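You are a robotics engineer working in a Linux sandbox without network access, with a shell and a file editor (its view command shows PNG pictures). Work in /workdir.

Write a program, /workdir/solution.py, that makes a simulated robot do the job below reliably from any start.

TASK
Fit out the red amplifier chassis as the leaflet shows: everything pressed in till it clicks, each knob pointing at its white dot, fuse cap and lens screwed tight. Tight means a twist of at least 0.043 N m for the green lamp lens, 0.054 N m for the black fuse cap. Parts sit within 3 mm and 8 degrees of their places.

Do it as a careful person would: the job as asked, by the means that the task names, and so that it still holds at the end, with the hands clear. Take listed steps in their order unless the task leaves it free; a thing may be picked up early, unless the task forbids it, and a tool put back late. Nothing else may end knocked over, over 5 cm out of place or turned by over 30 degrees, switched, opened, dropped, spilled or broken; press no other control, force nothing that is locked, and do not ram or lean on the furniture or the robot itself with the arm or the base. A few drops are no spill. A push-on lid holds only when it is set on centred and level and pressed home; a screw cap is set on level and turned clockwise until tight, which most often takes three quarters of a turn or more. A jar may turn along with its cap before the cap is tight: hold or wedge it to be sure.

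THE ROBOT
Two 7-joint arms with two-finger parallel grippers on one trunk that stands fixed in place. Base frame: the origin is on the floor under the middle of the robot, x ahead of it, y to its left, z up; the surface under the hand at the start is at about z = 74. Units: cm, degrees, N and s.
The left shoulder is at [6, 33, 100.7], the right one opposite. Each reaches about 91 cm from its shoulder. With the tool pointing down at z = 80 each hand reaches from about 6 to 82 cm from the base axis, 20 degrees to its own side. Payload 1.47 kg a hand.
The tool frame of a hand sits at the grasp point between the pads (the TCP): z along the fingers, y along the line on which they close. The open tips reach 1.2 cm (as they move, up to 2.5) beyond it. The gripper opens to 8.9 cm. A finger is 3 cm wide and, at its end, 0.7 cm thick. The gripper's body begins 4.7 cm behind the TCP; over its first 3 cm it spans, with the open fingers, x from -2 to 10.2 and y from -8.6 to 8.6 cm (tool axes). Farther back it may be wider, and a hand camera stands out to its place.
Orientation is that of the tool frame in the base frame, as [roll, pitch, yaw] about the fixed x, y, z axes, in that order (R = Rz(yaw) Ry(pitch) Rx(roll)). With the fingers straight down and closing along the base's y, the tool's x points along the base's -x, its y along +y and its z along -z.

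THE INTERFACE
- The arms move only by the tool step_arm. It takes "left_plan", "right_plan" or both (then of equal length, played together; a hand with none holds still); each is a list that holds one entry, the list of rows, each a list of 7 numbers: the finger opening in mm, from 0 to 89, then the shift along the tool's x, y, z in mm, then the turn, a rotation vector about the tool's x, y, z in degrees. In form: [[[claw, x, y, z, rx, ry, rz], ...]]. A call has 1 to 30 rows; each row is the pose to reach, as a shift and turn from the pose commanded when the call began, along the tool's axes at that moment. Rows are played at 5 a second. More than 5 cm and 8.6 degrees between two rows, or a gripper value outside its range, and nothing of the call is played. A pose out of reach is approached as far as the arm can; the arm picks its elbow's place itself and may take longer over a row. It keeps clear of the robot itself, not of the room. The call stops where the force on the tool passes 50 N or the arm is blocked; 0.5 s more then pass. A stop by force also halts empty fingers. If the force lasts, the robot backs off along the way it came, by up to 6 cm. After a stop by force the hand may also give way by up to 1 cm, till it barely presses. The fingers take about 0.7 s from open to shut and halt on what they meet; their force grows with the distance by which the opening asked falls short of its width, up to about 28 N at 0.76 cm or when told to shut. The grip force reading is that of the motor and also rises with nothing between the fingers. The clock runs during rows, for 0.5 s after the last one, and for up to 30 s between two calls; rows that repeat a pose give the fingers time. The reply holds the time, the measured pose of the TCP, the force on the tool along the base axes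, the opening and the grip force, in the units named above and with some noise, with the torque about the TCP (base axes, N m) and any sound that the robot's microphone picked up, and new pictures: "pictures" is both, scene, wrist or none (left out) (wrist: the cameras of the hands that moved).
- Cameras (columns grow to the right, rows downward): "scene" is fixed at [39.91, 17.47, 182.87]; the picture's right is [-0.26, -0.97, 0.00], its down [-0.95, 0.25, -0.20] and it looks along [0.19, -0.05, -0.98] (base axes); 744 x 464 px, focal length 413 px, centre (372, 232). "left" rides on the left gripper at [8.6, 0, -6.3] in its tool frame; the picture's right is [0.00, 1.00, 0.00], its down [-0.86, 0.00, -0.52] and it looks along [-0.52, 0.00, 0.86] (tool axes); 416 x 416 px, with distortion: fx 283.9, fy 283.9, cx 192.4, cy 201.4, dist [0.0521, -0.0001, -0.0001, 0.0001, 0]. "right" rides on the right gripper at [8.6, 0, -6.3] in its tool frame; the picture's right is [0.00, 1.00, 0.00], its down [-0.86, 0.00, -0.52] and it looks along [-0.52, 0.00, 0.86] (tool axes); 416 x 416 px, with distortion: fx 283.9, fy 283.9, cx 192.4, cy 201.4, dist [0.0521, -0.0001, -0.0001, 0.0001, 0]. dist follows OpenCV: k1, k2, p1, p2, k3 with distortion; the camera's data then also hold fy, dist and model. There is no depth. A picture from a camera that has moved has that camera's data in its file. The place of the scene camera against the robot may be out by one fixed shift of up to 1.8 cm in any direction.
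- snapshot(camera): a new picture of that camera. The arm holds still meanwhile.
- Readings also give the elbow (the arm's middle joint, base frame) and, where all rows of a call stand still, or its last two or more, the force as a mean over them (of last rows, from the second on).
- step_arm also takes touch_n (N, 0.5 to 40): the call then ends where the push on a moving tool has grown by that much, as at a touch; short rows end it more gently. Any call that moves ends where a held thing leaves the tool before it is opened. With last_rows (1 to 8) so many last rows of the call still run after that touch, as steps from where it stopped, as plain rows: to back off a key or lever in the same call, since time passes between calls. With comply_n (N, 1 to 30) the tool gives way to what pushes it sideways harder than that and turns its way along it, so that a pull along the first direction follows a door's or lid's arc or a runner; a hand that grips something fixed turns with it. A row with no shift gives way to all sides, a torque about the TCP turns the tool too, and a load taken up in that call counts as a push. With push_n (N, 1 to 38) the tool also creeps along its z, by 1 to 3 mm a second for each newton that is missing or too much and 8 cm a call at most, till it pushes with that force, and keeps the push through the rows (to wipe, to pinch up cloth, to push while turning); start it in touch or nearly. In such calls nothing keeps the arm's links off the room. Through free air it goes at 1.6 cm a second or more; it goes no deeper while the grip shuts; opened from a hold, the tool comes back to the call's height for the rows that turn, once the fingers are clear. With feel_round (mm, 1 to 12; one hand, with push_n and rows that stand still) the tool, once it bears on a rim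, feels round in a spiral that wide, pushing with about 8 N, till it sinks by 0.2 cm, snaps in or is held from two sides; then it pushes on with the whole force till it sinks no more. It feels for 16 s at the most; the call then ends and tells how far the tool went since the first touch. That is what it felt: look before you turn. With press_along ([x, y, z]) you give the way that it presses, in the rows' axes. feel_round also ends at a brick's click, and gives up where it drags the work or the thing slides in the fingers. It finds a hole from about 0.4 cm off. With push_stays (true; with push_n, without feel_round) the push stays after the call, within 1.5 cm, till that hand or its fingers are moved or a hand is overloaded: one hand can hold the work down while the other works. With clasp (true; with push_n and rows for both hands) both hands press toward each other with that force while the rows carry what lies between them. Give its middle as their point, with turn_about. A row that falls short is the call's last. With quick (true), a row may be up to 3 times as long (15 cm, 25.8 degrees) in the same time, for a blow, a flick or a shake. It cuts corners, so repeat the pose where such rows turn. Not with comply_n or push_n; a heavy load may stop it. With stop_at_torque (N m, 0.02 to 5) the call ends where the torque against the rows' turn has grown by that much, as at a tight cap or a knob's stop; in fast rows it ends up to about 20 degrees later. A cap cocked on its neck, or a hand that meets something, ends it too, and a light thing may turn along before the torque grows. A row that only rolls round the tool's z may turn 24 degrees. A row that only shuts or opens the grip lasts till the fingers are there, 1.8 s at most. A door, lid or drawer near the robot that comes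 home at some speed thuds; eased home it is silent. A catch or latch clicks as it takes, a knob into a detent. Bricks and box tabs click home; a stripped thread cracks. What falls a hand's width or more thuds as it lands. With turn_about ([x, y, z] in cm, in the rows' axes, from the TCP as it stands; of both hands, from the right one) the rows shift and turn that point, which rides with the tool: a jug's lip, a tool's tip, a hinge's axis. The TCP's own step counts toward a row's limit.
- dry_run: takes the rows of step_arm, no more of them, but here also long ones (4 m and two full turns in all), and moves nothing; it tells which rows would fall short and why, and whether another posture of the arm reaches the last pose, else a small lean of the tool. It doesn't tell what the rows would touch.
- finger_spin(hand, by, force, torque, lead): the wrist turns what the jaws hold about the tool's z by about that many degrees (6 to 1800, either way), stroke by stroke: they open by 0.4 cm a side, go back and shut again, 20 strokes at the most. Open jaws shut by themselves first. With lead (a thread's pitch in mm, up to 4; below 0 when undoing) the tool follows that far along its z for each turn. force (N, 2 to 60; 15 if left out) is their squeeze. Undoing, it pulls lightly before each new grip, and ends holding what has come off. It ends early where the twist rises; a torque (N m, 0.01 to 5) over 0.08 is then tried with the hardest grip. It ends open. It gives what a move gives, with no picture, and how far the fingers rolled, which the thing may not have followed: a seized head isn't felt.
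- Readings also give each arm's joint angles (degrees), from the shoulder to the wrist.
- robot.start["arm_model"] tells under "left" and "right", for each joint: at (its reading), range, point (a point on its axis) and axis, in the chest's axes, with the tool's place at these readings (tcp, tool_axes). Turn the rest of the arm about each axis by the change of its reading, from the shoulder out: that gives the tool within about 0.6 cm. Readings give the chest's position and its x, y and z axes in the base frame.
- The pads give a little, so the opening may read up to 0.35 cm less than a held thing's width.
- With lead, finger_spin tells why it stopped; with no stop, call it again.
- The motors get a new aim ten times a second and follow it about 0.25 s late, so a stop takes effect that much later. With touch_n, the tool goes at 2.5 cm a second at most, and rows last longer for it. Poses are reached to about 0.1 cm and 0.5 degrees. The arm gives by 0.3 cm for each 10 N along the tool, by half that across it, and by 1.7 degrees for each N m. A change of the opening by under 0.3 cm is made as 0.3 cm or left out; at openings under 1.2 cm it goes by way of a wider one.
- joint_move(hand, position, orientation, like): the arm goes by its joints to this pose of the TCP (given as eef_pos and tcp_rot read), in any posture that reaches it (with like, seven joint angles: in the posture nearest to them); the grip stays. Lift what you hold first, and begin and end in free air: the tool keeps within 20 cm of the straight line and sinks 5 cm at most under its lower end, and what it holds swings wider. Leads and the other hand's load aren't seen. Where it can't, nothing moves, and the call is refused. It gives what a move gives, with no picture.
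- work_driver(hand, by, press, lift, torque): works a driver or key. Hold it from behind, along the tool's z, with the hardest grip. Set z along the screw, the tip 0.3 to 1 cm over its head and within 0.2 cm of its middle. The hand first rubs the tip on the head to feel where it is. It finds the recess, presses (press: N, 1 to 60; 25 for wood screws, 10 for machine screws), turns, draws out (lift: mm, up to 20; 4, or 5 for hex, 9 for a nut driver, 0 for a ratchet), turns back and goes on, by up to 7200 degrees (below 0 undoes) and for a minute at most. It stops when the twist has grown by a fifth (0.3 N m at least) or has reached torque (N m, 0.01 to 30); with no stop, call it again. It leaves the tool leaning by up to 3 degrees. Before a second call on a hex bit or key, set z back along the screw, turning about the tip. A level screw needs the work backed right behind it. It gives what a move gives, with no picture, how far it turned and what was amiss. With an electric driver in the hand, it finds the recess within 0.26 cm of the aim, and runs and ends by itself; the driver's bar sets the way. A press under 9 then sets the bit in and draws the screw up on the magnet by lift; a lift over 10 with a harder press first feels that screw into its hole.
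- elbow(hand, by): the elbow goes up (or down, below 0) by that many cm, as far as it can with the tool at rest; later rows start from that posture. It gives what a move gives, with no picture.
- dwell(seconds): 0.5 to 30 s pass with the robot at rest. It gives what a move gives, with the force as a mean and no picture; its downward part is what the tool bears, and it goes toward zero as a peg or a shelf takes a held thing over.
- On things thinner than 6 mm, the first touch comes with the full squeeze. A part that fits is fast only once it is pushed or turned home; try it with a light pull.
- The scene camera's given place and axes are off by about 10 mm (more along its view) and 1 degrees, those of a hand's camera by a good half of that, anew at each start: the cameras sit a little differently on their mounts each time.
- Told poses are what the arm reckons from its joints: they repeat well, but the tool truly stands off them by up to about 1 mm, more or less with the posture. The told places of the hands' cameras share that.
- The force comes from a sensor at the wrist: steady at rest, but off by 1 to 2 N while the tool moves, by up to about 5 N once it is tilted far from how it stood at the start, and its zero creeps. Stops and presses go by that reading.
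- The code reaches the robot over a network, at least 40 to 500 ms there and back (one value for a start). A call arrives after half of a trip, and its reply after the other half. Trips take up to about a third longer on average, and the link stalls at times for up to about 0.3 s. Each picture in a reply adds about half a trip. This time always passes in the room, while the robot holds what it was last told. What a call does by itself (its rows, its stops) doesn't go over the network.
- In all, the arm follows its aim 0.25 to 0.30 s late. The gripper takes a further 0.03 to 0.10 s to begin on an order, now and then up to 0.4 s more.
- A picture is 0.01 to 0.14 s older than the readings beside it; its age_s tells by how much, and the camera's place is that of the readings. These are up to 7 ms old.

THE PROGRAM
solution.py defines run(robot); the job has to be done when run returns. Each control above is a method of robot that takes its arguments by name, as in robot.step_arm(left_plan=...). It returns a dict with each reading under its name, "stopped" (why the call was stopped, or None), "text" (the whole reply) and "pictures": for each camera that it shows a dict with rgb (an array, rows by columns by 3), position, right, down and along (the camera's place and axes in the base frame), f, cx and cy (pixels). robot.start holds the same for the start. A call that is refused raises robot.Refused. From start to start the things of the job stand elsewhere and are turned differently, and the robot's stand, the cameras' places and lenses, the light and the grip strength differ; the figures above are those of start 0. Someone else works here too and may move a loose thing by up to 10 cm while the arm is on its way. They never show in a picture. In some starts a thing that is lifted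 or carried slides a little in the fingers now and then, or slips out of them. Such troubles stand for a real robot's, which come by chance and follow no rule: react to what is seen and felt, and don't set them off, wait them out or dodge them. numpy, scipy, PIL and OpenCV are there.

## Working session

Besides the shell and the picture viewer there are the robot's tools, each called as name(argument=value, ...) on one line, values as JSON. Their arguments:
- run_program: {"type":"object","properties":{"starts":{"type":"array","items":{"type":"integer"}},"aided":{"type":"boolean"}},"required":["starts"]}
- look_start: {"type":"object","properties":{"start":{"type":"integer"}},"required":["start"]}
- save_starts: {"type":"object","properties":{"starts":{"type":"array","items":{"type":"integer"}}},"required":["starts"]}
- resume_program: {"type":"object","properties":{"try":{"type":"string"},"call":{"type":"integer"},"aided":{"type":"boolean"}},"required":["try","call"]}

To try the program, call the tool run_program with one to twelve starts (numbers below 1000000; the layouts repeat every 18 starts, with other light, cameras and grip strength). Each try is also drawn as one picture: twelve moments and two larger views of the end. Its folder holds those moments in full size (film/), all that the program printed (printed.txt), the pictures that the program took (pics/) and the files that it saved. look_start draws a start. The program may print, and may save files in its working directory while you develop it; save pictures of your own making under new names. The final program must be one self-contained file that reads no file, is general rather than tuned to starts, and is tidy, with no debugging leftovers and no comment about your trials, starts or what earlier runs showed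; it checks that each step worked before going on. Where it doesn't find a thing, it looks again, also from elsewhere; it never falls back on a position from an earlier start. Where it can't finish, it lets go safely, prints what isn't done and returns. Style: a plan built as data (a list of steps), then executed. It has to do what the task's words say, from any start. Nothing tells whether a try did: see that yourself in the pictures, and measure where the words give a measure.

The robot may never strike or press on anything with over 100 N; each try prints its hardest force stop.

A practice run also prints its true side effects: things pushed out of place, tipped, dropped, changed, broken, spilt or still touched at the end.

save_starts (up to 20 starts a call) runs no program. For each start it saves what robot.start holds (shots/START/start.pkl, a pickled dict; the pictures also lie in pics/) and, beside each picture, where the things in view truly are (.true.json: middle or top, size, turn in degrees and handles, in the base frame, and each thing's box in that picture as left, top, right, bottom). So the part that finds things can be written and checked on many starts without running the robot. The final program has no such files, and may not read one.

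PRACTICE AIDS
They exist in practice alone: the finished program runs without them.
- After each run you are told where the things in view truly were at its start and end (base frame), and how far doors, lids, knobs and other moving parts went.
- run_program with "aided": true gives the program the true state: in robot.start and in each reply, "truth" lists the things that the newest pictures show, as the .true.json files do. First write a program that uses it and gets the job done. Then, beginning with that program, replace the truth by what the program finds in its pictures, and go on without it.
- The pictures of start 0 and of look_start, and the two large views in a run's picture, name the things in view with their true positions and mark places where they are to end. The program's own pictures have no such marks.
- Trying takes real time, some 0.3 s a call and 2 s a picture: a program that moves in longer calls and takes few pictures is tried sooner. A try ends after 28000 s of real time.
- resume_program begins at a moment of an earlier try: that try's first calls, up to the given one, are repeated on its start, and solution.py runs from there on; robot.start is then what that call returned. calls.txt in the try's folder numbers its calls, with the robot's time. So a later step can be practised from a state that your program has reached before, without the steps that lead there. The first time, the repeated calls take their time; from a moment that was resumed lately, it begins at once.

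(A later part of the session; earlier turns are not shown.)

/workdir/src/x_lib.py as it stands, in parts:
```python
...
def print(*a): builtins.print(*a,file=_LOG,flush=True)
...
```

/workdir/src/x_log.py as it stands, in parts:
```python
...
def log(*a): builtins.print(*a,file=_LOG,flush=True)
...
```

```bash
cd /workdir && cat src/b_robot.py src/d_hand.py
```

```text
# ---------------------------------------------------------------- the robot's body

# Spheres round the left arm with all joints at zero: link, offset from the shoulder, radius.
ARM_SPHERES = np.array([
    (1, 0, -7.5, 1, 6.3), (1, 0, -7.5, 10, 6.2), (1, 0, -1, 11, 5.8), (1, 0, 0, 17, 5.2),
    (2, 0.5, 0, 23, 5.3), (2, 5.3, -2.5, 29.3, 5.8), (3, 5.3, 6, 29.3, 5.8), (3, 1.4, 6, 33.7, 5.4),
    (3, -2.5, 6, 38, 5.7), (3, -2.5, 0, 38.5, 5.4), (3, -2.5, 0, 44, 4.8),
    (4, -2.5, 0.5, 49, 4.7), (4, -2.5, 4, 53, 3.4), (4, -2.5, 6.5, 56.5, 3.1), (4, -2.5, 6.8, 60, 3.5),
    (4, -2.5, 5.5, 63.5, 4.5), (5, -2.5, -1.5, 63.5, 5.0), (5, -6.5, 0, 64.8, 4.9),
    (5, -9.8, 0, 64.3, 5.0), (5, -10.1, 0, 68.5, 4.4)])
CAMERA_IN_TOOL = pose((8.6, 0, -6.3), np.c_[Y, unit((-0.8562, 0, -0.5166)), unit((-0.5166, 0, 0.8562))])
PAD_LENGTH = 3.8
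BODY = 40               # the hand's spheres from this one on lie behind the pads


def tip_reach(gap):
    """How far the finger tips stand beyond the TCP at this opening."""
    return np.sqrt(5.5 ** 2 - (gap / 2 - 0.9) ** 2) - 3.0


def hand_spheres(gap):
    """Spheres (x, y, z, radius) that fill the gripper and its camera, in tool axes."""
    tip, half = tip_reach(gap), gap / 2
    swing = np.arcsin((half - 0.9) / 5.5) + 0.3
    out = [(x * (1.55 - r), s * (half + r), tip - back, r) for s in (-1, 1) for x in (-1, -0.33, 0.33, 1)
           for back, r in ((0.35, 0.35), (0.95, 0.4), (1.7, 0.5), (2.5, 0.52), (3.3, 0.55))]
    for s in (-1, 1):
        out += [(x, s * (half + 1.1), tip - 4.5, 0.8) for x in (-0.8, 0.8)]
        out += [(x, s * (half / 2 + 1.5), tip / 2 - 6.0, 0.8) for x in (-0.8, 0.8)]
        out += [(0, s * (half + 2.5), tip - 6.0, 1.0),
                (0, s * (3.5 + 5.3 * np.sin(swing)), -9.06 + 5.3 * np.cos(swing), 0.9)]
    out += [(x, y, -5.6, 1.0) for x in (-1.1, 1.1) for y in np.linspace(-4, 4, 6)]
    for z, r in ((-7.3, 2.5), (-10, 3.0), (-12.7, 3.5)):
        out += [(0, y * (5.2 - r), z, r) for y in (-1, 0, 1)]
    out += [(0, 0, -16.5, 4.2), (0, 4.6, -16.3, 1.5), (0, -4.6, -16.3, 1.5),
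            (9.3, 0, -7.4, 2.2), (7, 0, -9.2, 0.9), (5, 0, -10.6, 0.9)]
    out += [(-5.1, y, z, 1.6) for y in (-0.9, 0.9) for z in (-8.3, -10.3)]
    return np.array(out)


class Arm:
    """Kinematics of one arm; every method takes a batch of postures."""

    def __init__(self, start, side):
        model = start["arm_model"][side]
        points, axes = np.array(model["point"], float), unit(model["axis"])
        tool = pose(model["tcp"], np.array(model["tool_axes"], float).T)
        for j, angle in enumerate(model["at"]):
            R = turn(axes[j], -angle)
            back = pose(points[j] - R @ points[j], R)
            points[j + 1:], axes[j + 1:] = apply(back, points[j + 1:]), axes[j + 1:] @ R.T
            tool = back @ tool
        chest = np.array(start["chest position"], float)
        self.points, self.axes = points + chest, np.round(axes)
        self.tool = pose(tool[:3, 3] + chest, np.round(tool[:3, :3]))
        self.shoulder = self.points[0]
        self.mirror = 1 if side == "left" else -1
        self.low, self.high = (np.array(model["range"], float) + [6, -6]).T
        self.low[3] = 24.0
        self.link = ARM_SPHERES[:, 0].astype(int)
        self.centres = ARM_SPHERES[:, 1:4] * [1, self.mirror, 1] + self.shoulder
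        self.cross = np.array([np.cross(np.eye(3), a) for a in self.axes])

    def frames(self, q):
        q = np.radians(np.atleast_2d(q))[..., None, None]
        step = np.tile(np.eye(4), (len(q), 7, 1, 1))
        step[..., :3, :3] += np.sin(q) * self.cross + (1 - np.cos(q)) * (self.cross @ self.cross)
        step[..., :3, 3] = self.points - (step[..., :3, :3] @ self.points[..., None])[..., 0]
        for j in range(1, 7):
            step[:, j] = step[:, j - 1] @ step[:, j]
        return step

    def forward(self, q):
        return self.frames(q)[:, 6] @ self.tool

    def spheres(self, q):
        """Centres of the arm's spheres, and the tool's poses."""
        F = self.frames(q)
        L = F[:, self.link]
        return (L[..., :3, :3] @ self.centres[..., None])[..., 0] + L[..., :3, 3], F[:, 6] @ self.tool

    def jacobian(self, F):
        axes = (F[..., :3, :3] @ self.axes[..., None])[..., 0]
        points = (F[..., :3, :3] @ self.points[..., None])[..., 0] + F[..., :3, 3]
        tip = (F[:, 6] @ self.tool)[:, None, :3, 3]
        return np.concatenate([np.cross(axes, tip - points), 20 * axes], 2)

    def agility(self, q):
        """How far the postures are from a singular one."""
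        return np.linalg.svd(self.jacobian(self.frames(q)), compute_uv=False)[:, -1]

    def solve(self, q, target, rounds=40):
        """Postures near q that put the tool at the target(s), and whether each got there."""
        q = np.array(np.atleast_2d(q), float)
        target = np.broadcast_to(target, (len(q), 4, 4))
        miss = np.full(len(q), np.inf)
        live = np.arange(len(q))
        for _ in range(rounds):
            F = self.frames(q[live])
            T, goal = F[:, 6] @ self.tool, target[live]
            spin = Rotation.from_matrix(goal[:, :3, :3] @ T[:, :3, :3].transpose(0, 2, 1)).as_rotvec()
            error = np.c_[goal[:, :3, 3] - T[:, :3, 3], 20 * spin]
            miss[live] = np.linalg.norm(error, axis=1)
            going = miss[live] > 0.01
            if not going.any():
                break
            live, J, error = live[going], self.jacobian(F[going]), error[going]
            error *= np.minimum(1, 12 / miss[live])[:, None]
            change = J @ np.linalg.solve(J.transpose(0, 2, 1) @ J + 0.4 * np.eye(6), error[..., None])
            q[live] = np.clip(q[live] + np.degrees(change[..., 0]), self.low, self.high)
        return q, miss < 0.05

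    def follow(self, q, poses):
        """The postures that rows through these poses lead to, and whether all were reached."""
        q = np.atleast_2d(q)
        way, fine = [], np.ones(len(q), bool)
        for T in poses:
            nxt, reached = self.solve(q, T, 12)
            fine &= reached & (np.abs(nxt - q).max(1) < 25)
            q = nxt
            way.append(q)
        return np.stack(way, 1), fine

    def seeds(self, target):
        """Elbow-up postures to start from, with the wrist bent either way."""
        wrist = target[:3, 3] - 24.7 * target[:3, 2] - self.shoulder
        base = -self.mirror * heading(wrist)
        reach = np.clip(np.linalg.norm(wrist), 25, 64)
        lift, bend = np.interp(reach, [25, 45, 64], [-40, 5, 60]), np.interp(reach, [25, 45, 64], [140, 110, 40])
        return np.array([(base + a, lift, -1.3 * a, bend, j5, j6, j7)
                         for a in (-50, -25, 0, 25, 50) for j5, j6 in ((0, 50), (0, -40), (-110, 40), (110, 40))
                         for j7 in (-90, 90)])

    def within_reach(self, targets):
        """A quick test that leaves out poses which no posture can reach."""
        z = targets[:, :3, 2]
        d = targets[:, :3, 3] - 24.67 * z - self.shoulder
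        axial = (d * z).sum(1)
        radial = np.sqrt(np.maximum((d * d).sum(1) - axial ** 2, 0))
        return np.hypot(radial - 7.6, axial) < 64.6


# ---------------------------------------------------------------- obstacles

class Solids:
    """Boxes (pose, half sizes) and cylinders (pose of the middle, radius, half length)."""

    def __init__(self, boxes=(), cylinders=()):
        self.boxes, self.cylinders = list(boxes), list(cylinders)

    def __add__(self, other):
        return Solids(self.boxes + other.boxes, self.cylinders + other.cylinders)

    def clearance(self, centres, radii):
        """The least gap between the solids and each of a batch of sphere sets."""
        least = np.full(centres.shape[0], 50.0)
        centres = centres.astype(np.float32)
        middle = centres.mean(1)
        span = np.linalg.norm(centres - middle[:, None], axis=2).max(1) + radii.max()
        for T, *size in self.boxes + self.cylinders:
            near = np.flatnonzero(self.distance(middle, T, size) - span < np.minimum(least, 4.0))
            if len(near):
                gaps = (self.distance(centres[near], T, size) - radii).min(1)
                least[near] = np.minimum(least[near], gaps)
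        return np.minimum(least, 4.0)

    @staticmethod
    def distance(points, T, size):
        local = (points - T[:3, 3].astype(np.float32)) @ T[:3, :3].astype(np.float32)
        x, y, z = np.abs(local[..., 0]), np.abs(local[..., 1]), np.abs(local[..., 2])
        if len(size) == 1:
            out = [x - float(size[0][0]), y - float(size[0][1]), z - float(size[0][2])]
        else:
            out = [np.hypot(x, y) - float(size[0]), z - float(size[1])]
        outside = np.sqrt(sum(np.maximum(o, 0) ** 2 for o in out))
        return outside + np.minimum(np.maximum.reduce(out), 0)


def box(low, high, frame=np.eye(4)):
    low, high = np.array(low, float), np.array(high, float)
    return frame @ pose((low + high) / 2), (high - low) / 2


def cylinder(frame, radius, bottom, top):
    return frame @ pose((0, 0, (bottom + top) / 2)), radius, (top - bottom) / 2


def carried(poses, spheres):
    """Centres of spheres given in tool axes, for a batch of tool poses."""
    return spheres[:, :3] @ poses[:, :3, :3].transpose(0, 2, 1) + poses[:, None, :3, 3]



def sphere_gaps(a, a_radii, b, b_radii):
    """The least gap between two batches of sphere sets."""
    return (np.linalg.norm(a[:, :, None] - b[:, None], axis=3) - a_radii[:, None] - b_radii).min((1, 2))


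# ---------------------------------------------------------------- moving a hand

class Hand:
    """One arm with its gripper: straight moves by rows, and swings by joints round the obstacles."""

    def __init__(self, robot, side, readings):
        self.robot, self.side, self.readings = robot, side, readings
        self.arm = Arm(robot.start, side)
        self.opening = min(self.read("finger_gap"), 8.9)
        self.load = np.zeros((0, 4))
        self.other = None
        self.random = np.random.default_rng(0)

    def read(self, name):
        return np.array(self.readings[f"{self.side}_{name}"], float)

    @property
    def pose(self):
        return pose(self.read("eef_pos"), Rotation.from_euler("xyz", self.read("tcp_rot"), degrees=True).as_matrix())

    @property
    def joints(self):
        return self.read("joint angles")

    @property
    def clicked(self):
        heard = self.readings["text"].partition("heard:")[2]
        return "snap" in heard or "click" in heard

    def call(self, control, **arguments):
        self.readings.update(getattr(self.robot, control)(**arguments))
        return not self.readings["stopped"]

    def play(self, shifts, turns, **options):
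        """One call of rows, given in cm and degrees along the tool's axes; False where it was stopped."""
        rows = np.c_[np.full(len(shifts), 10.0 * self.opening), 10 * np.array(shifts), turns]
        return self.call("step_arm", **{f"{self.side}_plan": [rows.tolist()]}, **options)

    def move(self, target, step=2.0, **options):
        """Goes straight to the target; False where it was stopped on the way."""
        for _ in range(6):
            change = inverse(self.pose) @ target
            shift, spin = change[:3, 3], rotvec(change[:3, :3])
            rows = int(max(np.linalg.norm(shift) / step, np.linalg.norm(spin) / 6)) + 1
            share = np.arange(1, min(rows, 30) + 1)[:, None] / rows
            if not self.play(share * shift, share * spin, **options):
                return False
            if rows <= 30:
                break
        return True

    def shift(self, by, step=2.0, **options):
        return self.move(shifted(self.pose, by), step, **options)

    def grip(self, opening):
        """Drives the fingers toward this opening and tells where they halt."""
        self.opening = float(np.clip(opening, 0, 8.9))
        self.play(np.zeros((4, 3)), np.zeros((4, 3)))
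        return float(self.read("finger_gap"))

    def feel_in(self, force, radius):
        """Presses straight down, feeling round for the hole."""
        self.play(np.zeros((3, 3)), np.zeros((3, 3)), push_n=force, feel_round=10 * radius,
                  press_along=(-self.pose[2, :3]).tolist())

    def clearance(self, q, solids, gap=None, load=None):
        """The least gap between the arm, the hand or its load and anything else, for a batch of postures."""
        links, tools = self.arm.spheres(q)
        hand = hand_spheres(self.read("finger_gap") if gap is None else gap)
        spheres = np.r_[hand, self.load if load is None else load]
        radii = ARM_SPHERES[:, 4]
        room = np.minimum(solids.clearance(links, radii) - 1.0, solids.clearance(carried(tools, spheres), spheres[:, 3]))
        front = np.concatenate([links[:, -4:], carried(tools, hand[-24:])], 1)
        front_radii = np.r_[radii[-4:], hand[-24:, 3]]
        column = np.broadcast_to(self.arm.shoulder - np.outer((0, 9, 18), Z), (len(links), 3, 3))
        own = sphere_gaps(front, front_radii, np.concatenate([links[:, :7], column], 1), np.r_[radii[:7], 8, 7, 7])
        far_links, far_tool = self.other.arm.spheres(self.other.joints)
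        far = np.concatenate([far_links, carried(far_tool, hand[-24:])], 1)
        other = sphere_gaps(np.concatenate([links, front], 1), np.r_[radii, front_radii], far, np.r_[radii, hand[-24:, 3]])
        return np.minimum(room, np.minimum(own - 1, other - 5))

    def posture(self, poses, solids, gap=None, margin=0.0):
        """The best posture at the first pose from which rows lead through the others, or None."""
        arm, now = self.arm, self.joints
        q, reached = arm.solve(np.r_[arm.seeds(poses[0]), [now]], poses[0], 50)
        q = q[reached]
        if not len(q):
            return None
        way, fine = arm.follow(q, poses)
        flat = way.reshape(-1, 7)
        agility = arm.agility(flat).reshape(len(q), -1).min(1)
        clear = self.clearance(flat, Solids(), gap, np.zeros((0, 4)))
        clear = np.minimum(clear, solids.clearance(arm.spheres(flat)[0], ARM_SPHERES[:, 4]) - 1.5)
        clear = clear.reshape(len(q), -1).min(1)
        fine &= (agility > (2.5 if len(poses) > 1 else 1.0)) & (clear > margin)
        cost = (4 * np.maximum(0, 1 - agility / 5) - 0.5 * np.minimum(clear, 2) + np.abs(q - now).sum(1) / 200
                + np.abs(q[:, [2, 4, 6]]).max(1) / 100 + np.abs(q[:, 2]) / 100)
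        return q[np.argmin(np.where(fine, cost, np.inf))] if fine.any() else None

    def route(self, goal, solids):
        """Postures between which the joints may run evenly to the goal: two trees grown toward each other."""
        start = self.joints
        ends = self.clearance(np.array([start, goal]), solids)

        def free(a, b):
            q = np.linspace(a, b, int(np.abs(a - b).max() / 1.5) + 2)
            need = [end - 0.15 + np.abs(q - at).max(1) / 10 for end, at in zip(ends, (start, goal))]
            return (self.clearance(q, solids) >= np.minimum(np.minimum(*need), 1.8)).all()

        if free(start, goal):
            return [goal]
        trees = [[(start, None)], [(goal, None)]]
        low = np.maximum(np.minimum(start, goal) - 40, self.arm.low)
        high = np.minimum(np.maximum(start, goal) + 40, self.arm.high)
        for n in range(1500):
            aim = self.random.uniform(low, high)
            near = min(trees[n % 2], key=lambda node: np.linalg.norm(node[0] - aim))
            new = near[0] + (aim - near[0]) * min(1, self.random.uniform(5, 25) / np.abs(aim - near[0]).max())
            if not free(near[0], new):
                continue
            trees[n % 2].append((new, near))
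            meet = min(trees[1 - n % 2], key=lambda node: np.linalg.norm(node[0] - new))
            if free(new, meet[0]):
                halves = []
                for node in ((new, near), meet)[::1 - 2 * (n % 2)]:
                    halves.append([])
                    while node:
                        halves[-1].append(node[0])
                        node = node[1]
                way, out = halves[0][::-1] + halves[1], []
                while len(way) > 1:
                    way = way[next(k for k in range(len(way) - 1, 0, -1) if k == 1 or free(way[0], way[k])):]
                    out.append(way[0])
                return out
        raise Trouble("no free way for the arm")

    def swing(self, goal, solids):
        for q in self.route(goal, solids):
            self.run_joints(q)

    def run_joints(self, goal, splits=0):
        """One leg of a route, in pieces that keep the tool near a straight line."""
        start = self.joints
        tools = self.arm.forward(np.linspace(start, goal, 9))
        track = tools[:, :3, 3]
        bow = np.linalg.norm(track - np.linspace(track[0], track[-1], 9), axis=1).max()
        sag = min(track[0, 2], track[-1, 2]) - track[:, 2].min()
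        if splits > 4 or (bow < 8 and sag < 2 and np.abs(goal - start).max() < 100):
            try:
                arrived = self.call("joint_move", hand=self.side, position=track[-1].tolist(), like=goal.tolist(),
                                    orientation=Rotation.from_matrix(tools[-1, :3, :3]).as_euler("xyz", True).tolist())
            except self.robot.Refused:
                arrived = self.move(tools[-1]) if splits > 3 else None
            if arrived:
                return
            if arrived is not None:
                raise Trouble("the arm was stopped on its way")
        self.run_joints((start + goal) / 2, splits + 1)
        self.run_joints(goal, splits + 1)

    def go(self, poses, solids):
        """Swings to the first of these poses that it can take; False if there is none."""
        spheres = np.r_[hand_spheres(self.read("finger_gap")), self.load]
        poses = np.array(poses)
        fine = self.arm.within_reach(poses) & (solids.clearance(carried(poses, spheres), spheres[:, 3]) > 1.5)
        for T in poses[fine]:
            q = self.posture([T], solids)
            if q is not None:
                self.swing(q, solids)
                return True
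        return False
```

```bash
cd /workdir && cat src/e_plan.py src/x_log.py src/e6.py src/e9.py common.py mk.sh
```

```text
# ---------------------------------------------------------------- planning grasps

@dataclass(eq=False)
class Grasp:
    tool: np.ndarray        # in the part's frame
    lean: float             # between the fingers and the part's axis
    cost: float


@dataclass
class Visit:
    """The tool comes straight down from the posture q, by rise, to the pose tool."""
    frame: np.ndarray       # of the part
    tool: np.ndarray
    rise: float
    gap: float              # of the open fingers
    q: np.ndarray


def upright_grasps(kind):
    """Grasps of a standing part; the fingers lean toward its x, or along a knob's blade."""
    out = []
    for n, low in enumerate(kind.lows):
        for lean in (0, 8, 15, 22, 30, 40, 50, 60):
            axes = pointing(0, lean)
            corner = np.array([np.interp(lean, (0, 15, 45, 90), (-1.5, -1.0, 0, 1.0)), 0, low])
            centre = corner + 1.5 * axes[:, 0] - tip_reach(kind.width) * axes[:, 2]
            for roll in (0, 180):
                for yaw in (90, -90) if kind is KNOB else (0,):
                    tool = pose(R=turn(Z, yaw)) @ pose(centre, pointing(0, lean, roll))
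                    out.append(Grasp(tool, lean, (lean / 40) ** 2 + 0.5 * n + roll / 400))
    return out


def lying_grasps(kind):
    """Grasps of a lying part, whose x points down: the pads' corners end just over the bench."""
    out = []
    height, slope = kind.rest
    along_axis = np.outer(np.linspace(-6, 6, 241), Z)
    for n, middle in enumerate(kind.middles):
        depth = height + middle * np.sin(np.radians(slope)) - min(0.25, kind.width / 4)
        for lean in (30, 38, 45, 52, 58, 64, 72, 90, 105, 120, 135):
            axes = pointing(0, lean)
            centre = depth * X - 1.5 * np.sign(axes[0, 0]) * axes[:, 0] - tip_reach(kind.width) * axes[:, 2]
            x, _, z = ((along_axis - centre) @ axes).T
            on_pad = (np.abs(x) < 1.5) & (np.abs(z - tip_reach(kind.width) + PAD_LENGTH / 2) < PAD_LENGTH / 2)
            centre[2] += middle - along_axis[on_pad, 2].mean()
            out += [Grasp(pose(centre, pointing(0, lean, roll)), lean, abs(lean - 45) / 40 + 0.5 * n) for roll in (0, 180)]
    return out


class Planner:
    def __init__(self, hand, world):
        self.hand, self.world = hand, world

    def outward(self, place):
        return heading(place - self.hand.arm.shoulder)

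    def turned(self, kind, frame):
        """The frames that stand for the same pose of a part."""
        if kind is KNOB:
            return [frame]
        z = frame[:3, 2]
        if abs(z[2]) > 0.8:
            return [along(frame[:3, 3], z) @ pose(R=turn(Z, self.outward(frame[:3, 3]) + a)) for a in range(0, 360, 15)]
        x = unit(z * z[2] - Z)
        return [pose(frame[:3, 3], np.c_[x, np.cross(z, x), z])]

    def options(self, kind, grasp, frames, rise, solids, picking):
        """Of these frames, the ones where the hand has room: (cost, frame, opening), best first."""
        frames = np.array(frames)
        tools = frames @ grasp.tool
        cost = np.where(self.hand.arm.within_reach(tools), 0.0, np.inf)
        gaps = np.zeros(len(tools))
        widest = max(kind.width, 2 * max(r for z, r in kind.outline if z > min(kind.lows)))
        live = np.flatnonzero(np.isfinite(cost))
        for play, price in ((1.5, 0.0), (0.8, 0.6)) if picking else ((1.0, 0.0),):
            if not len(live):
                break
            clear = np.full(len(live), np.inf)
            for gap, lift in [(kind.width, 0.0)] + [(widest + play, h) for h in np.r_[0, 0.7, 1.5:rise:1.5, rise]]:
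                spheres = hand_spheres(gap)
                gaps_now = solids.clearance(carried(tools[live], spheres) + lift * Z, spheres[:, 3])
                body = solids.clearance(carried(tools[live], spheres[BODY:]) + lift * Z, spheres[BODY:, 3])
                clear = np.minimum(clear, np.minimum(gaps_now + 0.3, body))
                if (clear < 0.35).all():
                    break
            fine = clear > 0.35
            gaps[live[fine]] = widest + play
            cost[live[fine]] += price
            live = live[~fine]
        cost[live] = np.inf
        out = level(self.outward(frames[0, :3, 3]))
        cost += 0.5 * (1 - tools[:, :3, 0] @ out) + 1.5 * (np.hypot(*tools[:, :2, 2].T) - tools[:, :3, 2] @ out)
        return [(cost[k], frames[k], gaps[k]) for k in np.argsort(cost) if np.isfinite(cost[k])]

    def visit(self, grasp, options, rise, solids):
        for _, frame, gap in options[:8]:
            tool = frame @ grasp.tool
            poses = [shifted(tool, h * Z) for h in np.linspace(rise, -0.4, int(rise / 2) + 2)]
            q = self.hand.posture(poses, solids, gap)
            if q is not None:
                return Visit(frame, tool, rise, gap, q)
        return None

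    def grasps(self, part):
        """The grasps that keep the gripper's body off the part."""
        own = Part(part.kind, np.eye(4)).solids()
        body = hand_spheres(part.kind.width)[BODY:]
        grasps = upright_grasps(part.kind) if part.stands else lying_grasps(part.kind)
        clear = own.clearance(carried(np.array([g.tool for g in grasps]), body), body[:, 3])
        return [g for g, c in zip(grasps, clear) if c > 0.1]

    def transfer(self, part, targets, rise, without=()):
        """A grasp, the pick and the putting down that bring the part to one of the target frames, or None."""
        solids = self.world.solids((part, *without))
        lift = 6.0 if part.stands else 5.0
        ranked = []
        for grasp in self.grasps(part):
            picks = self.options(part.kind, grasp, self.turned(part.kind, part.frame), lift, solids, True)
            puts = picks and self.options(part.kind, grasp, targets, rise, solids, False)
            if puts:
                ranked.append((grasp.cost + picks[0][0] + puts[0][0], grasp, picks, puts))
        for _, grasp, picks, puts in sorted(ranked, key=lambda r: r[0]):
            pick = self.visit(grasp, picks, lift, solids)
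            put = pick and self.visit(grasp, puts, rise, solids)
            if put:
                return grasp, pick, put
        return None

import pickle, builtins, time, json
_LOG=open('log.txt','w'); PICS=[]
def log(*a): builtins.print(*a,file=_LOG,flush=True)
np.set_printoptions(precision=2,suppress=True,linewidth=170)
def note(h,tag):
    st=h.readings; s=h.side
    extra=[l for l in st['text'].split('\n') if not l.startswith(('left_','right_','chest','clock','left joints allow','right joints allow','stop'))]
    log(' ',tag,'t',st['clock'],st[s+'_eef_pos'],'F',st[s+'_wrist_force'],'T',st[s+'_ft_torque'],'gap',st[s+'_finger_gap'],st[s+'_grasp_force'],(st['stopped'] or '').partition('): ')[2][:60],extra or '')
NAMES={'capacitor':CAPACITOR,'rectifier':RECTIFIER,'output':OUTPUT,'preamp':PREAMP,'shielding':CAN,'cartridge':FUSE,'lens':LENS,'fuse cap':CAP,'knob':KNOB}
def truepart(x):
    k=[v for n,v in NAMES.items() if n in x['name']]
    if not k: return None
    k=k[0]; T=pose(x['centre'],turn(Z,x['yaw'])@turn(X,x['tilt']))@pose((0,-0.3*(k is KNOB),-k.length/2)); p=Part(k,T)
    if k.rest and abs(T[2,2])<0.1 and x['centre'][2]<76.2: p.frame=lying(k,x['centre'][:2]+[74],heading(T[:3,2]))
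    return p
def snap(h,tag='',cam=None):
    cam=cam or h.side; r=h.robot.snapshot(camera=cam)
    PICS.append(dict(cam=cam,tag=tag,pic=r['pictures'][cam],truth=r.get('truth'),pose=h.pose,q=h.joints,gap=float(h.read('finger_gap'))))
    return r.get('truth')
def dump(): pickle.dump(PICS,open('log.pkl','wb'))
def setup(robot):
    rd=dict(robot.start); h=Hand(robot,'left',rd); o=Hand(robot,'right',rd); h.other,o.other=o,h
    t=robot.start['truth']; f=[x for x in t if 'cartridge' in x['name']][0]; c=[x for x in t if 'chassis' in x['name']][0]
    W=World(pose(f['centre'][:2]+[74]),pose(c['centre'][:2]+[74],turn(Z,c['yaw'])))
    update(W,t); o.go([pose((25,-25,108),pointing(30,0,0))],W.solids())
    for at in ((0,-6,0),(-3,20,0),(-3,45,0)): view(h,W,apply(W.bench,at),28); update(W,snap(h,'survey'))
    return h,W,Planner(h,W)
def view(h,W,p,d):
    out=heading(p-h.arm.shoulder); c=[]
    for lean in (0,15,30):
        for r in (0,30,-30,60,-60,90,-90):
            C=pose((0,0,0),pointing(out,lean,r+90)); C[:3,3]=p-d*C[:3,2]; c.append(C@inverse(CAMERA_IN_TOOL))
    return h.go(c,W.solids())
def update(W,t):
    new=[p for p in map(truepart,t) if p]
    for k in KINDS:
        n=[p for p in new if p.kind is k]; old=[p for p in W.parts if p.kind is k]
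        for p in sorted(n,key=lambda p:min([np.linalg.norm(p.middle-o.middle) for o in old],default=0)):
            o=min(old,key=lambda o:np.linalg.norm(p.middle-o.middle),default=None)
            if o is not None and (np.linalg.norm(p.middle-o.middle)<1 or sum(q.kind is k for q in W.parts)>=k.count): o.frame=p.frame; old.remove(o)
            else: W.parts.append(p)
def take(h,W,part,g,v):
    h.grip(v.gap); h.swing(v.q,W.solids()); old=part.frame.copy(); update(W,snap(h,'pre'))
    if apart(old,part.frame)[0]>0.3 or np.abs(old[:3,2]-part.frame[:3,2]).max()>0.1: log('  MOVED',old[:3,3],part.frame[:3,3]); return False
    h.move(shifted(v.tool,Z*2.5)); h.move(v.tool,0.4,touch_n=6); note(h,f'down {v.tool[2,3]:.2f}')
    h.grip(part.kind.width-1); note(h,'grip'); h.shift(Z*2,0.7); h.shift(Z*(v.rise-2)); snap(h,'held')
    W.parts.remove(part); s=part.kind.spheres; h.load=np.c_[apply(inverse(g.tool),s[:,:3]),s[:,3]]; return True
def drop(h,W,part,v):
    h.grip(v.gap); h.load=np.zeros((0,4)); h.shift(Z*2,1); h.move(shifted(v.tool,Z*v.rise)); part.frame=v.frame; W.parts.append(part); update(W,snap(h,'done'))
    log('  RESULT foot',apply(inverse(W.chassis),part.frame[:3,3]),'z',part.frame[:3,2],'yaw',wrap(heading(part.frame[:3,0])-heading(W.chassis[:3,0])).round())
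def spot(P,W,part):
    k=part.kind; fr=[]
    for x in np.arange(-8,25,1.5):
        for y in np.arange(-8,52,1.5):
            p=apply(W.bench,(x,y,0)); o=P.outward(p)
            fr+=[(pose(p,turn(Z,o+a-90)) if part.stands else lying(k,p,o+180+a)) for a in (0,-20,20)]
    fr=np.array(fr); s=k.spheres; S=W.solids([part]); S.boxes=S.boxes[1:]
    c=S.clearance(carried(fr,s),s[:,3]); d=np.linalg.norm(fr[:,:2,3]-h_sh[:2],axis=1); ok=(c>1.2)&(d<68)
    return list(fr[ok][np.argsort(-c[ok]+np.abs(d[ok]-58)/10)][:40])
h_sh=np.array([6,33,100.])
def bring(h,W,P,step,idx=None):
    for n in range(5):
        parts=W.loose(step.kind); r=None
        for part in parts:
            r=P.transfer(part,P.turned(step.kind,W.seat(step)),step.travel+3)
            if r: break
        if r:
            g,a,b=r; log('==',step.name,part.middle,'stands',part.stands,'lean',g.lean,'x',b.tool[:3,0],'z',b.tool[:3,2])
            if take(h,W,part,g,a): h.swing(b.q,W.solids()); part.fitted=True; return part,g,b
            continue
        for part in parts:
            r=P.transfer(part,spot(P,W,part),4)
            if r: break
        if not r: raise Trouble('no plan')
        g,a,b=r; log('== relay',step.name,part.middle,'lean',g.lean,'to',b.frame[:3,3])
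        if take(h,W,part,g,a):
            h.swing(b.q,W.solids()); h.move(shifted(b.tool,Z*0.8)); h.move(shifted(b.tool,-Z*0.3),0.2,touch_n=3); note(h,f'lay {b.tool[2,3]:.2f}'); drop(h,W,part,b); log('   aimed',b.frame[:3,3],b.frame[:3,2],'got',part.frame[:3,3])
    raise Trouble('tries')
def foot(h,W,g): return apply(inverse(W.chassis),(h.pose@inverse(g.tool))[:3,3])
def run(robot):
  try:
    h,W,P=setup(robot)
    for step in [PLAN[i] for i in (4,5,7,8,10,11,12,13,14)]:
      try:
        part,g,b=bring(h,W,P,step); h.move(shifted(b.tool,Z*(step.travel+0.5))); snap(h,'over')
        h.move(shifted(b.tool,-Z*1),0.2,touch_n=3); note(h,f'touch {foot(h,W,g)}')
        h.feel_in(8 if step.torque else 30,0.4); note(h,f'feel {foot(h,W,g)}')
        if not step.torque and not h.clicked: h.feel_in(30,0.4); note(h,f'feel {foot(h,W,g)}')
        if step.torque and g.lean==0:
            for n in range(3): h.call('finger_spin',hand='left',by=360,force=15,torque=0.07,lead=1.0); note(h,f'spin {foot(h,W,g)}'); log(h.readings['stopped'])
        drop(h,W,part,b)
      except Trouble as e: log('TROUBLE',step.name,e)
  finally: dump()
def viewpoints(point, distance, lean, yaw, roll, outward):
    wish = pointing(yaw, lean)[:, 2]; out=[]
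    for l,y in [(lean,yaw)]+[(l,outward+y) for l in (0,12,24,36,48) for y in (range(0,360,45) if l else (0,))]:
        axes=pointing(y,l)
        for r in range(-180,180,30):
            R=axes@turn(Z,90+y-outward+roll+r)
            out.append((np.degrees(np.arccos(min(1,axes[:,2]@wish)))+abs(r)/4,pose(point-distance*axes[:,2],R)@inverse(CAMERA_IN_TOOL)))
    return [T for c,T in sorted(out,key=lambda o:o[0])]
def run(robot):
  try:
    rd=dict(robot.start); h=Hand(robot,'left',rd); o=Hand(robot,'right',rd); h.other,o.other=o,h
    t=robot.start['truth']; f=[x for x in t if 'cartridge' in x['name']][0]; c=[x for x in t if 'chassis' in x['name']][0]
    W=World(pose(f['centre'][:2]+[74]),pose(c['centre'][:2]+[74],turn(Z,c['yaw'])))
    S=Solids([box((37,-90,0),(150,90,88)),box((-90,49,0),(150,90,200)),box((37,-90,0),(150,-14,150)),box((-20,-48,60),(17,48,74))])
    log(o.go([pose((22,-30,108),pointing(20,0,0))],S))
    def look(p,d,lean,dyaw,roll,S,tag):
        out=heading(p-h.arm.shoulder); t0=time.time()
        try:
            if h.go(viewpoints(p,d,lean,out+dyaw,roll,out),S): snap(h,tag); log(tag,p,h.pose[:3,3],h.joints,round(time.time()-t0,1))
            else: log('none',tag,p)
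        except Trouble as e: log('TROUBLE',e); note(h,'')
    look(np.array([66,16,74.]),55,20,15,0,S,'over')
    S=W.solids()+Solids([box((-12,-14,0),(40,57,11),W.bench)])
    for x,d,lean,dyaw,roll in ((-7,25,0,0,0),(-7,24,0,0,60),(-9,22,15,0,120),(-5,22,35,0,60),(-7,22,40,0,0),(-9,22,35,0,-60),(-5,22,15,0,-120),(-7,24,0,0,-60)):
        look(apply(W.chassis,(x,-6,DECK)),d,lean,dyaw,roll,S,'cal')
    for x,y in [(22,-8),(12,-8),(4,-8),(-6,-8),(-6,4),(4,8),(-6,16),(4,22),(-6,28),(4,36),(-6,39),(-6,50),(4,50),(14,50),(24,50)]:
        look(apply(W.bench,(x,y,0)),27,0,0,0,S,'survey')
    snap(h,'scene','scene')
  finally: dump()
import os,sys,pickle,json,time,glob
for f in ('a_head','b_robot','c_things'): exec(compile(open(f'/workdir/src/{f}.py').read(),f'/workdir/src/{f}.py','exec'))
from m import mont
from PIL import Image
np.set_printoptions(precision=2,suppress=True,linewidth=170)
def campose(p): return pose(p['position'],np.c_[p['right'],p['down'],p['along']])
def projT(p,T,Xs):
    d=(np.asarray(Xs,float)-T[:3,3])@T[:3,:3];x=d[...,:2]/d[...,2:]
    if 'dist' in p: x=x*(1+p['dist'][0]*(x**2).sum(-1,keepdims=True))
    return x*p['f']+[p['cx'],p['cy']]
def save(im,n='m'): Image.fromarray(np.clip(im,0,255).astype(np.uint8)).save(f'/workdir/pics/{n}.png')
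cd /workdir; cat src/a_head.py src/b_robot.py src/c_things.py src/d_hand.py src/e_plan.py src/x_log.py $(for f in "$@"; do echo src/$f.py; done) > solution.py
```

```bash
cd /workdir && cat m.py lg.py ba.py mock.py | head -150; cat runs/018_start18/log.txt | head -30; python3 - <<'E'
import pickle
L=pickle.load(open('runs/018_start18/log.pkl','rb'))
print(L[0]['pic'].keys())
for x in L[-1]['truth']: print({k:v for k,v in x.items() if k!='box'})
E
```

```text
import sys,glob,numpy as np,cv2
from PIL import Image
def mont(ims,cols,out,scale=1):
    ims=[cv2.resize(i,None,fx=scale,fy=scale,interpolation=cv2.INTER_CUBIC) if scale!=1 else i for i in ims]
    H=max(i.shape[0] for i in ims);W=max(i.shape[1] for i in ims)
    rows=(len(ims)+cols-1)//cols
    M=np.zeros((rows*H,cols*W,3),np.uint8)
    for k,i in enumerate(ims): M[k//cols*H:k//cols*H+i.shape[0],k%cols*W:k%cols*W+i.shape[1]]=i
    Image.fromarray(M).save(out)
if __name__=='__main__':
    cols=int(sys.argv[1]);scale=float(sys.argv[2])
    ims=[]
    for f in sys.argv[3:]:
        im=np.array(Image.open(f).convert('RGB')); cv2.putText(im,f.split('/')[-1][:-4],(3,12),0,0.4,(255,255,0),1); ims.append(im)
    mont(ims,cols,'/workdir/pics/m.png',scale)
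import sys,pickle
from m import *
L=pickle.load(open(sys.argv[1]+'/log.pkl','rb')); cols=int(sys.argv[2]); sc=float(sys.argv[3])
idx=eval(sys.argv[4]) if len(sys.argv)>4 else range(len(L))
ims=[]
for i in idx:
    im=np.array(L[i]['pic']['rgb']); cv2.putText(im,f"{i} {L[i]['tag']}",(3,12),0,0.4,(255,255,0),1); ims.append(im)
mont(ims,cols,'/workdir/pics/m.png',sc); print(len(L))
from common import *
L=pickle.load(open('runs/007_start0/log.pkl','rb'))[:11]+[e for e in pickle.load(open('runs/006_start0/log.pkl','rb')) if e['tag']=='ch']
C0=pose((75.2,15.8,74),turn(Z,-95))
def corr(v): return pose(v[:3],turn(v[3:6],1))
def samp(p,T,Xs,ch=1):
    u=projT(p,T,Xs).astype(np.float32); g=p['rgb'][...,ch].astype(np.float32)
    return cv2.remap(g,u[...,0],u[...,1],cv2.INTER_CUBIC,borderValue=0),u
def dots(g):
    k=np.array([(g['k0']+g['dk']*i,g['ky']) for i in range(5)]); a=np.radians(np.linspace(-135,135,11))
    d=np.r_[np.c_[np.sin(a),np.cos(a)]*g['r'],[[0,g['R']]]]
    return np.c_[(k[:,None]+d).reshape(-1,2),np.full(60,g['z'])]
g=dict(k0=-18.1,dk=5.8,ky=-6.4,r=2.0,R=2.4,z=5.0); names=list(g)
v=np.zeros(6)
for it,win in enumerate((1.0,0.3,0.2,0.15)):
    obs=[]
    for n,e in enumerate(L):
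        p=e['pic'];T=campose(p)@corr(v);D=dots(g)
        for i in range(5):
            s=40;xs,ys=np.meshgrid(np.arange(-4,4,1/s),np.arange(-4,4,1/s));c=np.array([g['k0']+g['dk']*i,g['ky'],g['z']])
            im,u=samp(p,T,apply(C0,c+np.stack([xs,ys,0*xs],-1)))
            tm=np.zeros_like(im)
            for j,d in enumerate(D[i*12:i*12+12]): tm+=np.hypot(xs+c[0]-d[0],ys+c[1]-d[1])<(0.25 if j==11 else 0.1)
            hp=lambda a:cv2.GaussianBlur(a,(0,0),2)-cv2.GaussianBlur(a,(0,0),8)
            m=int(win*s);im2=hp(im);tm=hp(tm.astype(np.float32))
            r=cv2.matchTemplate(im2[50-m:-50+m or None,50-m:-50+m or None],tm[50:-50,50:-50],cv2.TM_CCOEFF_NORMED)
            y,x=np.unravel_index(r.argmax(),r.shape)
            if r.max()<0.3: continue
            off=np.array([x-m,y-m])/s
            for j,d in enumerate(D[i*12:i*12+12]):
                if j==5: continue
                q=d[:2]-c[:2]+off; w=np.hypot(xs-q[0],ys-q[1])<(0.36 if j==11 else 0.22)
                a=np.maximum(im2-0.3*im2[w].max(),0)*w
                if im2[w].max()<10: continue
                P=c+[(a*xs).sum()/a.sum(),(a*ys).sum()/a.sum(),0]; uu=projT(p,T,apply(C0,P))
                if uu.min()>5 and uu.max()<410: obs.append((n,i*12+j,*uu))
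    obs=np.array(obs)
    def res(x):
        D=apply(C0,dots(dict(zip(names,x[6:12]))));D=(D-C0[:3,3])@turn(Z,x[12]).T+C0[:3,3]
        return np.concatenate([(projT(e['pic'],campose(e['pic'])@corr(x),D[obs[obs[:,0]==n,1].astype(int)])-obs[obs[:,0]==n,2:]).ravel() for n,e in enumerate(L)])
    r=least_squares(res,np.r_[v,[g[k] for k in names],0],loss='cauchy',f_scale=1)
    v=r.x[:6];g=dict(zip(names,r.x[6:12]));C0=C0@pose(R=turn(Z,r.x[12]))
    print(len(obs),v,{k:round(float(a),3) for k,a in g.items()},r.x[12],np.median(abs(r.fun)))
f=r.fun.reshape(-1,2)
for n in range(len(L)):
    w=obs[:,0]==n
    if w.any(): print(n,w.sum(),np.median(f[w],0),np.median(abs(f[w]-np.median(f[w],0))))
pickle.dump((v,g,C0),open('cal0.pkl','wb'))
# circles
circ={'filter':[(-16.4,7.4,7.15,1.7,-1)],'p1':[(-17.6,.7,6.7,1.05,-1),(-17.6,.7,5.95,1.5,-1)],'p2':[(-11.4,.7,6.7,1.05,-1),(-11.4,.7,5.95,1.5,-1)],'p3':[(-5.2,.7,6.7,1.05,-1),(-5.2,.7,5.95,1.5,-1)],
 'o1':[(2.3,.7,7.15,1.7,-1)],'o2':[(9.9,.7,7.15,1.7,-1)],'r':[(17.8,.7,7.15,1.7,-1)],'lamp':[(11.2,-6.55,6.0,1.05,-1)],'fuse':[(17.8,-6.55,8.0,0.6,-1)]}
cs=np.array([c for k in circ for c in circ[k]]);nm=[k for k in circ for c in circ[k]]
a=np.radians(np.arange(0,360,10));ring=np.c_[np.cos(a),np.sin(a),0*a]
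sh=np.zeros((len(L),3));x0=np.r_[v,[g[k] for k in names],0]
for n in range(len(L)):
    w=obs[:,0]==n
    if w.any(): sh[n]=least_squares(lambda s:np.r_[(projT(L[n]['pic'],shifted(campose(L[n]['pic'])@corr(v),s),apply(C0,dots(g))[obs[w,1].astype(int)])-obs[w,2:]).ravel(),s*5],np.zeros(3),loss='cauchy').x
cams=[shifted(campose(e['pic'])@corr(v),sh[n]) for n,e in enumerate(L)]
print(sh.std(0))
for win in (0.7,0.4,0.25,0.15,0.12):
    for ci,c in enumerate(cs):
        O=[]
        for n,e in enumerate(L):
            t=np.linspace(-win,win,41);P=c[:3]+ring[:,None]*(c[3]+t)[None,:,None]
            im,u=samp(e['pic'],cams[n],apply(C0,P));gr=ndimage.gaussian_filter1d(im,0.04/(t[1]-t[0]),axis=1,order=1,mode='nearest')*c[4]/(t[1]-t[0])
            j=gr.argmax(1)
            for k in range(len(a)):
                if gr[k,j[k]]>250 and 0<j[k]<40 and u[k].min()>3 and u[k].max()<412:
                    W=apply(inverse(C0),cams[n][:3,3]);O.append((*W,*unit(P[k,j[k]]-W)))
        O=np.array(O)
        def rr(x):
            P=O[:,:3]+O[:,3:]*((x[2]-O[:,2])/O[:,5])[:,None];return np.hypot(P[:,0]-x[0],P[:,1]-x[1])-x[3]
        r=least_squares(rr,c[:4],loss='cauchy',f_scale=win/4);cs[ci,:4]=r.x
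        if win==0.12: print(nm[ci],r.x,len(O),np.median(abs(r.fun)).round(3))
pickle.dump((cams,C0),open('cams0.pkl','wb'))
ims=[]
for n,P in ((4,(17.8,-6.55,7)),(14,(17.8,-6.55,7)),(14,(11.2,-6.55,6.5)),(6,(-6.9,-6.55,6.5)),(6,(-5.2,.7,6.3)),(5,(2.3,.7,6.5)),(3,(17.8,.7,6.5)),(0,(-17.6,.7,6.3))):
    # billboard through the axis, 1 cm grid
    W=apply(inverse(C0),cams[n][:3,3]);d=unit((W-P)*[1,1,0]);rt=np.cross(Z,d);s=80
    xs,zs=np.meshgrid(np.arange(-2.5,2.5,1/s),np.arange(2.5,-2.5,-1/s))
    up=Z if n in(4,14,6,5) else -d
    u=projT(L[n]['pic'],cams[n],apply(C0,np.array([P[0],P[1],7 if up is Z else P[2]+0.5])+xs[...,None]*rt+zs[...,None]*up)).astype(np.float32)
    im=cv2.remap(L[n]['pic']['rgb'],u[...,0],u[...,1],cv2.INTER_CUBIC)
    for i in range(0,401,40):
        for j in range(0,401,40): cv2.circle(im,(i,j),1+(i==200 and j==200),(0,255,255),-1)
    ims.append(im)
mont(ims,4,'pics/m.png')
import sys,os,pickle,json,numpy as np
from scipy.spatial.transform import Rotation
def truth(i):
    T={}
    for c in ('scene',):
        for t in json.load(open(f'/workdir/shots/{i}/pics/000_{c}.true.json'))['things']: T[(t['name'],tuple(t['centre']))]=t
    return list(T.values())
class Mock:
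    class Refused(Exception): pass
    def __init__(s,G,i):
        s.G=G; s.start=pickle.load(open(f'/workdir/shots/{i}/start.pkl','rb')); s.start['truth']=truth(i)
        s.arm={h:G['Arm'](s.start,h) for h in('left','right')}; s.q={h:np.array(s.start[h+'_joint angles']) for h in s.arm}; s.gap={h:8.88 for h in s.arm}; s.n=0
    def rep(s):
        r=dict(s.start); r['text']=''; s.n+=1
        for h in s.arm:
            T=s.arm[h].forward(s.q[h])[0]; r[h+'_eef_pos']=T[:3,3].round(2).tolist(); r[h+'_tcp_rot']=Rotation.from_matrix(T[:3,:3]).as_euler('xyz',degrees=True).tolist(); r[h+'_joint angles']=s.q[h].tolist(); r[h+'_finger_gap']=s.gap[h]
        return r
    def step_arm(s,**kw):
        for h in s.arm:
            if h+'_plan' in kw:
                T=s.arm[h].forward(s.q[h])[0]; rows=kw[h+'_plan'][0]; assert len(rows)<=30
                for r in rows:
                    s.gap[h]=r[0]/10; q,ok=s.arm[h].solve(s.q[h],T@s.G['pose'](np.array(r[1:4])/10,s.G['turn'](r[4:7],1))); s.q[h]=q[0]
                    if not ok[0]: print('mock: row short')
        return s.rep()
    def joint_move(s,hand,position,orientation,like=None): s.q[hand]=np.array(like); return s.rep()
    def snapshot(s,camera): return s.rep()
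    def dwell(s,seconds): return s.rep()
    def finger_spin(s,**kw): return s.rep()
if __name__=='__main__':
    os.makedirs('/tmp/mock',exist_ok=True); os.chdir('/tmp/mock'); G={}
    exec(compile(open('/workdir/solution.py').read(),'/workdir/solution.py','exec'),G)
    m=Mock(G,int(sys.argv[1])); G['run'](m); print('mock ok',m.n)
True
over [66. 16. 74.] [ 46.86  17.32 115.1 ] [  3.8 -42.3  17.1 145.    6.4  26.   -0.1] 4.2
cal [69.83 23.2  79.8 ] [65.82 23.89 95.03] [ -3.   10.2  11.7 120.6  -5.1  18.5   3.6] 2.4
cal [69.83 23.2  79.8 ] [68.37 27.   93.94] [  1.6  25.1  -6.1  94.   39.3  57.4 -93.3] 2.6
cal [70.01 25.19 79.8 ] [69.22 28.88 92.03] [   3.8   41.9  -15.2   67.8   35.9   82.6 -147.1] 2.7
cal [69.66 21.2  79.8 ] [63.52 25.97 90.12] [   7.6   13.6   -8.5  122.1   79.2   35.8 -141.5] 2.0
cal [69.83 23.2  79.8 ] [61.19 24.53 89.2 ] [  7.1  16.6   2.  145.6   1.3 -37.5  -1.4] 5.9
cal [70.01 25.19 79.8 ] [62.8  22.49 90.06] [ 18.   33.9  17.7 101.6 102.3 -51.3 -33.9] 3.4
cal [69.66 21.2  79.8 ] [67.89 17.95 92.09] [ 23.2  42.   -0.7  66.5 -25.4  80.3 142.2] 5.8
cal [69.83 23.2  79.8 ] [67.21 19.99 93.96] [ 27.   25.   -7.5  94.5 -32.8  55.1  89.3] 2.3
survey [ 74.5 -16.   74. ] [ 71.15 -13.61  91.12] [33.5 52.1  3.7 60.9 -4.6 36.1  2.4] 2.5
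survey [ 64.5 -16.   74. ] [ 61.38 -13.35  91.22] [38.4 33.7  1.8 92.2 -2.6 22.8  2. ] 1.3
survey [ 56.5 -16.   74. ] [ 53.54 -13.13  91.13] [ 40.7  23.2   3.5 109.1  -3.7  16.3   2.7] 1.8
survey [ 46.5 -16.   74. ] [ 43.98 -12.84  91.11] [ 43.2  12.3   6.9 125.   -4.   11.7   2.8] 1.9
survey [46.5 -4.  74. ] [43.51 -1.27 91.2 ] [ 37.1  -2.4   5.5 143.6   1.5   7.7  -1. ] 2.1
survey [56.5  0.  74. ] [53.15  2.13 91.21] [ 31.4   6.9   1.8 132.    0.4  10.   -0.7] 1.7
survey [46.5  8.  74. ] [42.98 10.09 91.18] [ 31.  -16.3   1.  157.9   2.1   7.   -1.7] 1.6
survey [56.5 14.  74. ] [52.62 15.4  91.19] [ 22.7  -4.1  -2.  145.6   0.1   7.3  -0.2] 1.3
survey [46.5 20.  74. ] [42.58 21.24 91.13] [ 15.2 -28.2   4.3 166.9   8.1  10.2  -5.8] 1.3
survey [56.5 28.  74. ] [52.46 28.36 91.14] [  2.1  -9.9   4.1 151.7   2.4   7.   -1.6] 1.3
survey [46.5 31.  74. ] [42.32 31.19 91.14] [  1.5 -34.    2.3 170.7   3.4  12.2  -2.2] 1.7
survey [46.5 42.  74. ] [43.4  39.25 91.21] [-38.6 -33.3  39.4 162.7  -0.5  20.4  43.1] 2.1
survey [56.5 42.  74. ] [53.38 39.38 91.15] [-21.4  -6.2  16.6 142.  -42.3  23.8  71.8] 1.9
survey [66.5 42.  74. ] [63.29 39.49 91.15] [  2.6  11.   -6.5 122.1 -38.7  25.9  67.2] 1.7
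survey [76.5 42.  74. ] [73.24 39.53 91.15] [  1.   27.8  -3.9  98.4 -31.   31.4  58.8] 1.4
dict_keys(['position', 'right', 'down', 'along', 'f', 'cx', 'cy', 'fy', 'dist', 'model', 'age_s', 'rgb'])
{'name': 'red amplifier chassis', 'centre': [75.2, 15.7, 79.5], 'size': [44.0, 20.0, 11.0], 'yaw': -95.0, 'tilt': 0, 'foot_top_z': [74.0, 85.0]}
{'name': 'white cartridge fuse', 'centre': [52.5, -8.0, 75.6], 'size': [0.6, 0.6, 3.2], 'yaw': -90.0, 'tilt': 0, 'foot_top_z': [74.0, 77.2]}
{'name': 'small preamp valve', 'centre': [63.6, 14.7, 75.0], 'size': [2.0, 2.0, 5.7], 'yaw': -90.0, 'tilt': 90, 'foot_top_z': [74.0, 76.0]}
{'name': 'silver shielding can', 'centre': [50.0, 42.4, 75.3], 'size': [2.7, 2.7, 6.2], 'yaw': 128.0, 'tilt': 90, 'foot_top_z': [74.0, 76.7]}
{'name': 'small preamp valve', 'centre': [44.4, 27.0, 75.0], 'size': [2.0, 2.0, 5.7], 'yaw': -178.0, 'tilt': 90, 'foot_top_z': [74.0, 76.0]}
{'name': 'silver shielding can', 'centre': [42.4, 21.0, 75.3], 'size': [2.7, 2.7, 6.2], 'yaw': -83.0, 'tilt': 90, 'foot_top_z': [74.0, 76.7]}
{'name': 'silver shielding can', 'centre': [57.3, 39.9, 75.3], 'size': [2.7, 2.7, 6.2], 'yaw': 111.0, 'tilt': 90, 'foot_top_z': [74.0, 76.7]}
{'name': 'black-based output valve', 'centre': [52.5, 17.0, 78.8], 'size': [3.2, 3.2, 8.6], 'yaw': -90.0, 'tilt': 0, 'foot_top_z': [74.5, 83.1]}
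{'name': 'black-based output valve', 'centre': [46.9, -8.9, 75.5], 'size': [3.2, 3.2, 8.6], 'yaw': 138.0, 'tilt': 92, 'foot_top_z': [73.4, 77.6]}
{'name': 'tan-based rectifier valve', 'centre': [60.1, -15.2, 75.8], 'size': [3.9, 3.9, 10.4], 'yaw': -113.0, 'tilt': 87, 'foot_top_z': [73.1, 78.5]}
{'name': 'blue filter capacitor', 'centre': [52.5, -2.8, 78.1], 'size': [3.5, 3.5, 7.3], 'yaw': -90.0, 'tilt': 0, 'foot_top_z': [74.5, 81.8]}
{'name': 'cream pointer knob', 'centre': [46.8, 22.4, 75.0], 'size': [1.9, 3.1, 2.0], 'yaw': -161.0, 'tilt': 0, 'foot_top_z': [74.0, 76.0]}
{'name': 'cream pointer knob', 'centre': [45.8, 14.8, 75.0], 'size': [1.9, 3.1, 2.0], 'yaw': -97.0, 'tilt': 0, 'foot_top_z': [74.0, 76.0]}
{'name': 'cream pointer knob', 'centre': [45.0, 10.2, 75.0], 'size': [1.9, 3.1, 2.0], 'yaw': -77.0, 'tilt': 0, 'foot_top_z': [74.0, 76.0]}
{'name': 'cream pointer knob', 'centre': [45.1, 5.4, 75.0], 'size': [1.9, 3.1, 2.0], 'yaw': -72.0, 'tilt': 0, 'foot_top_z': [74.0, 76.0]}
{'name': 'cream pointer knob', 'centre': [44.2, 0.1, 75.0], 'size': [1.9, 3.1, 2.0], 'yaw': -30.0, 'tilt': 0, 'foot_top_z': [74.0, 76.0]}
```

View /workdir/start0/pics/000_scene.png

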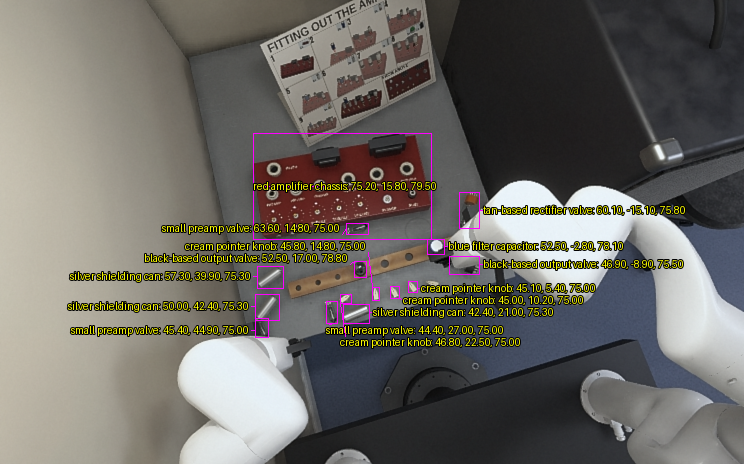

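```bash
cd /workdir && python3 lg.py runs/018_start18 5 0.75 '[0,1,4,6,8,9,10,11,12,13,14,15,16,17,18,19,20,21,22,23]'
```

```text
25
```

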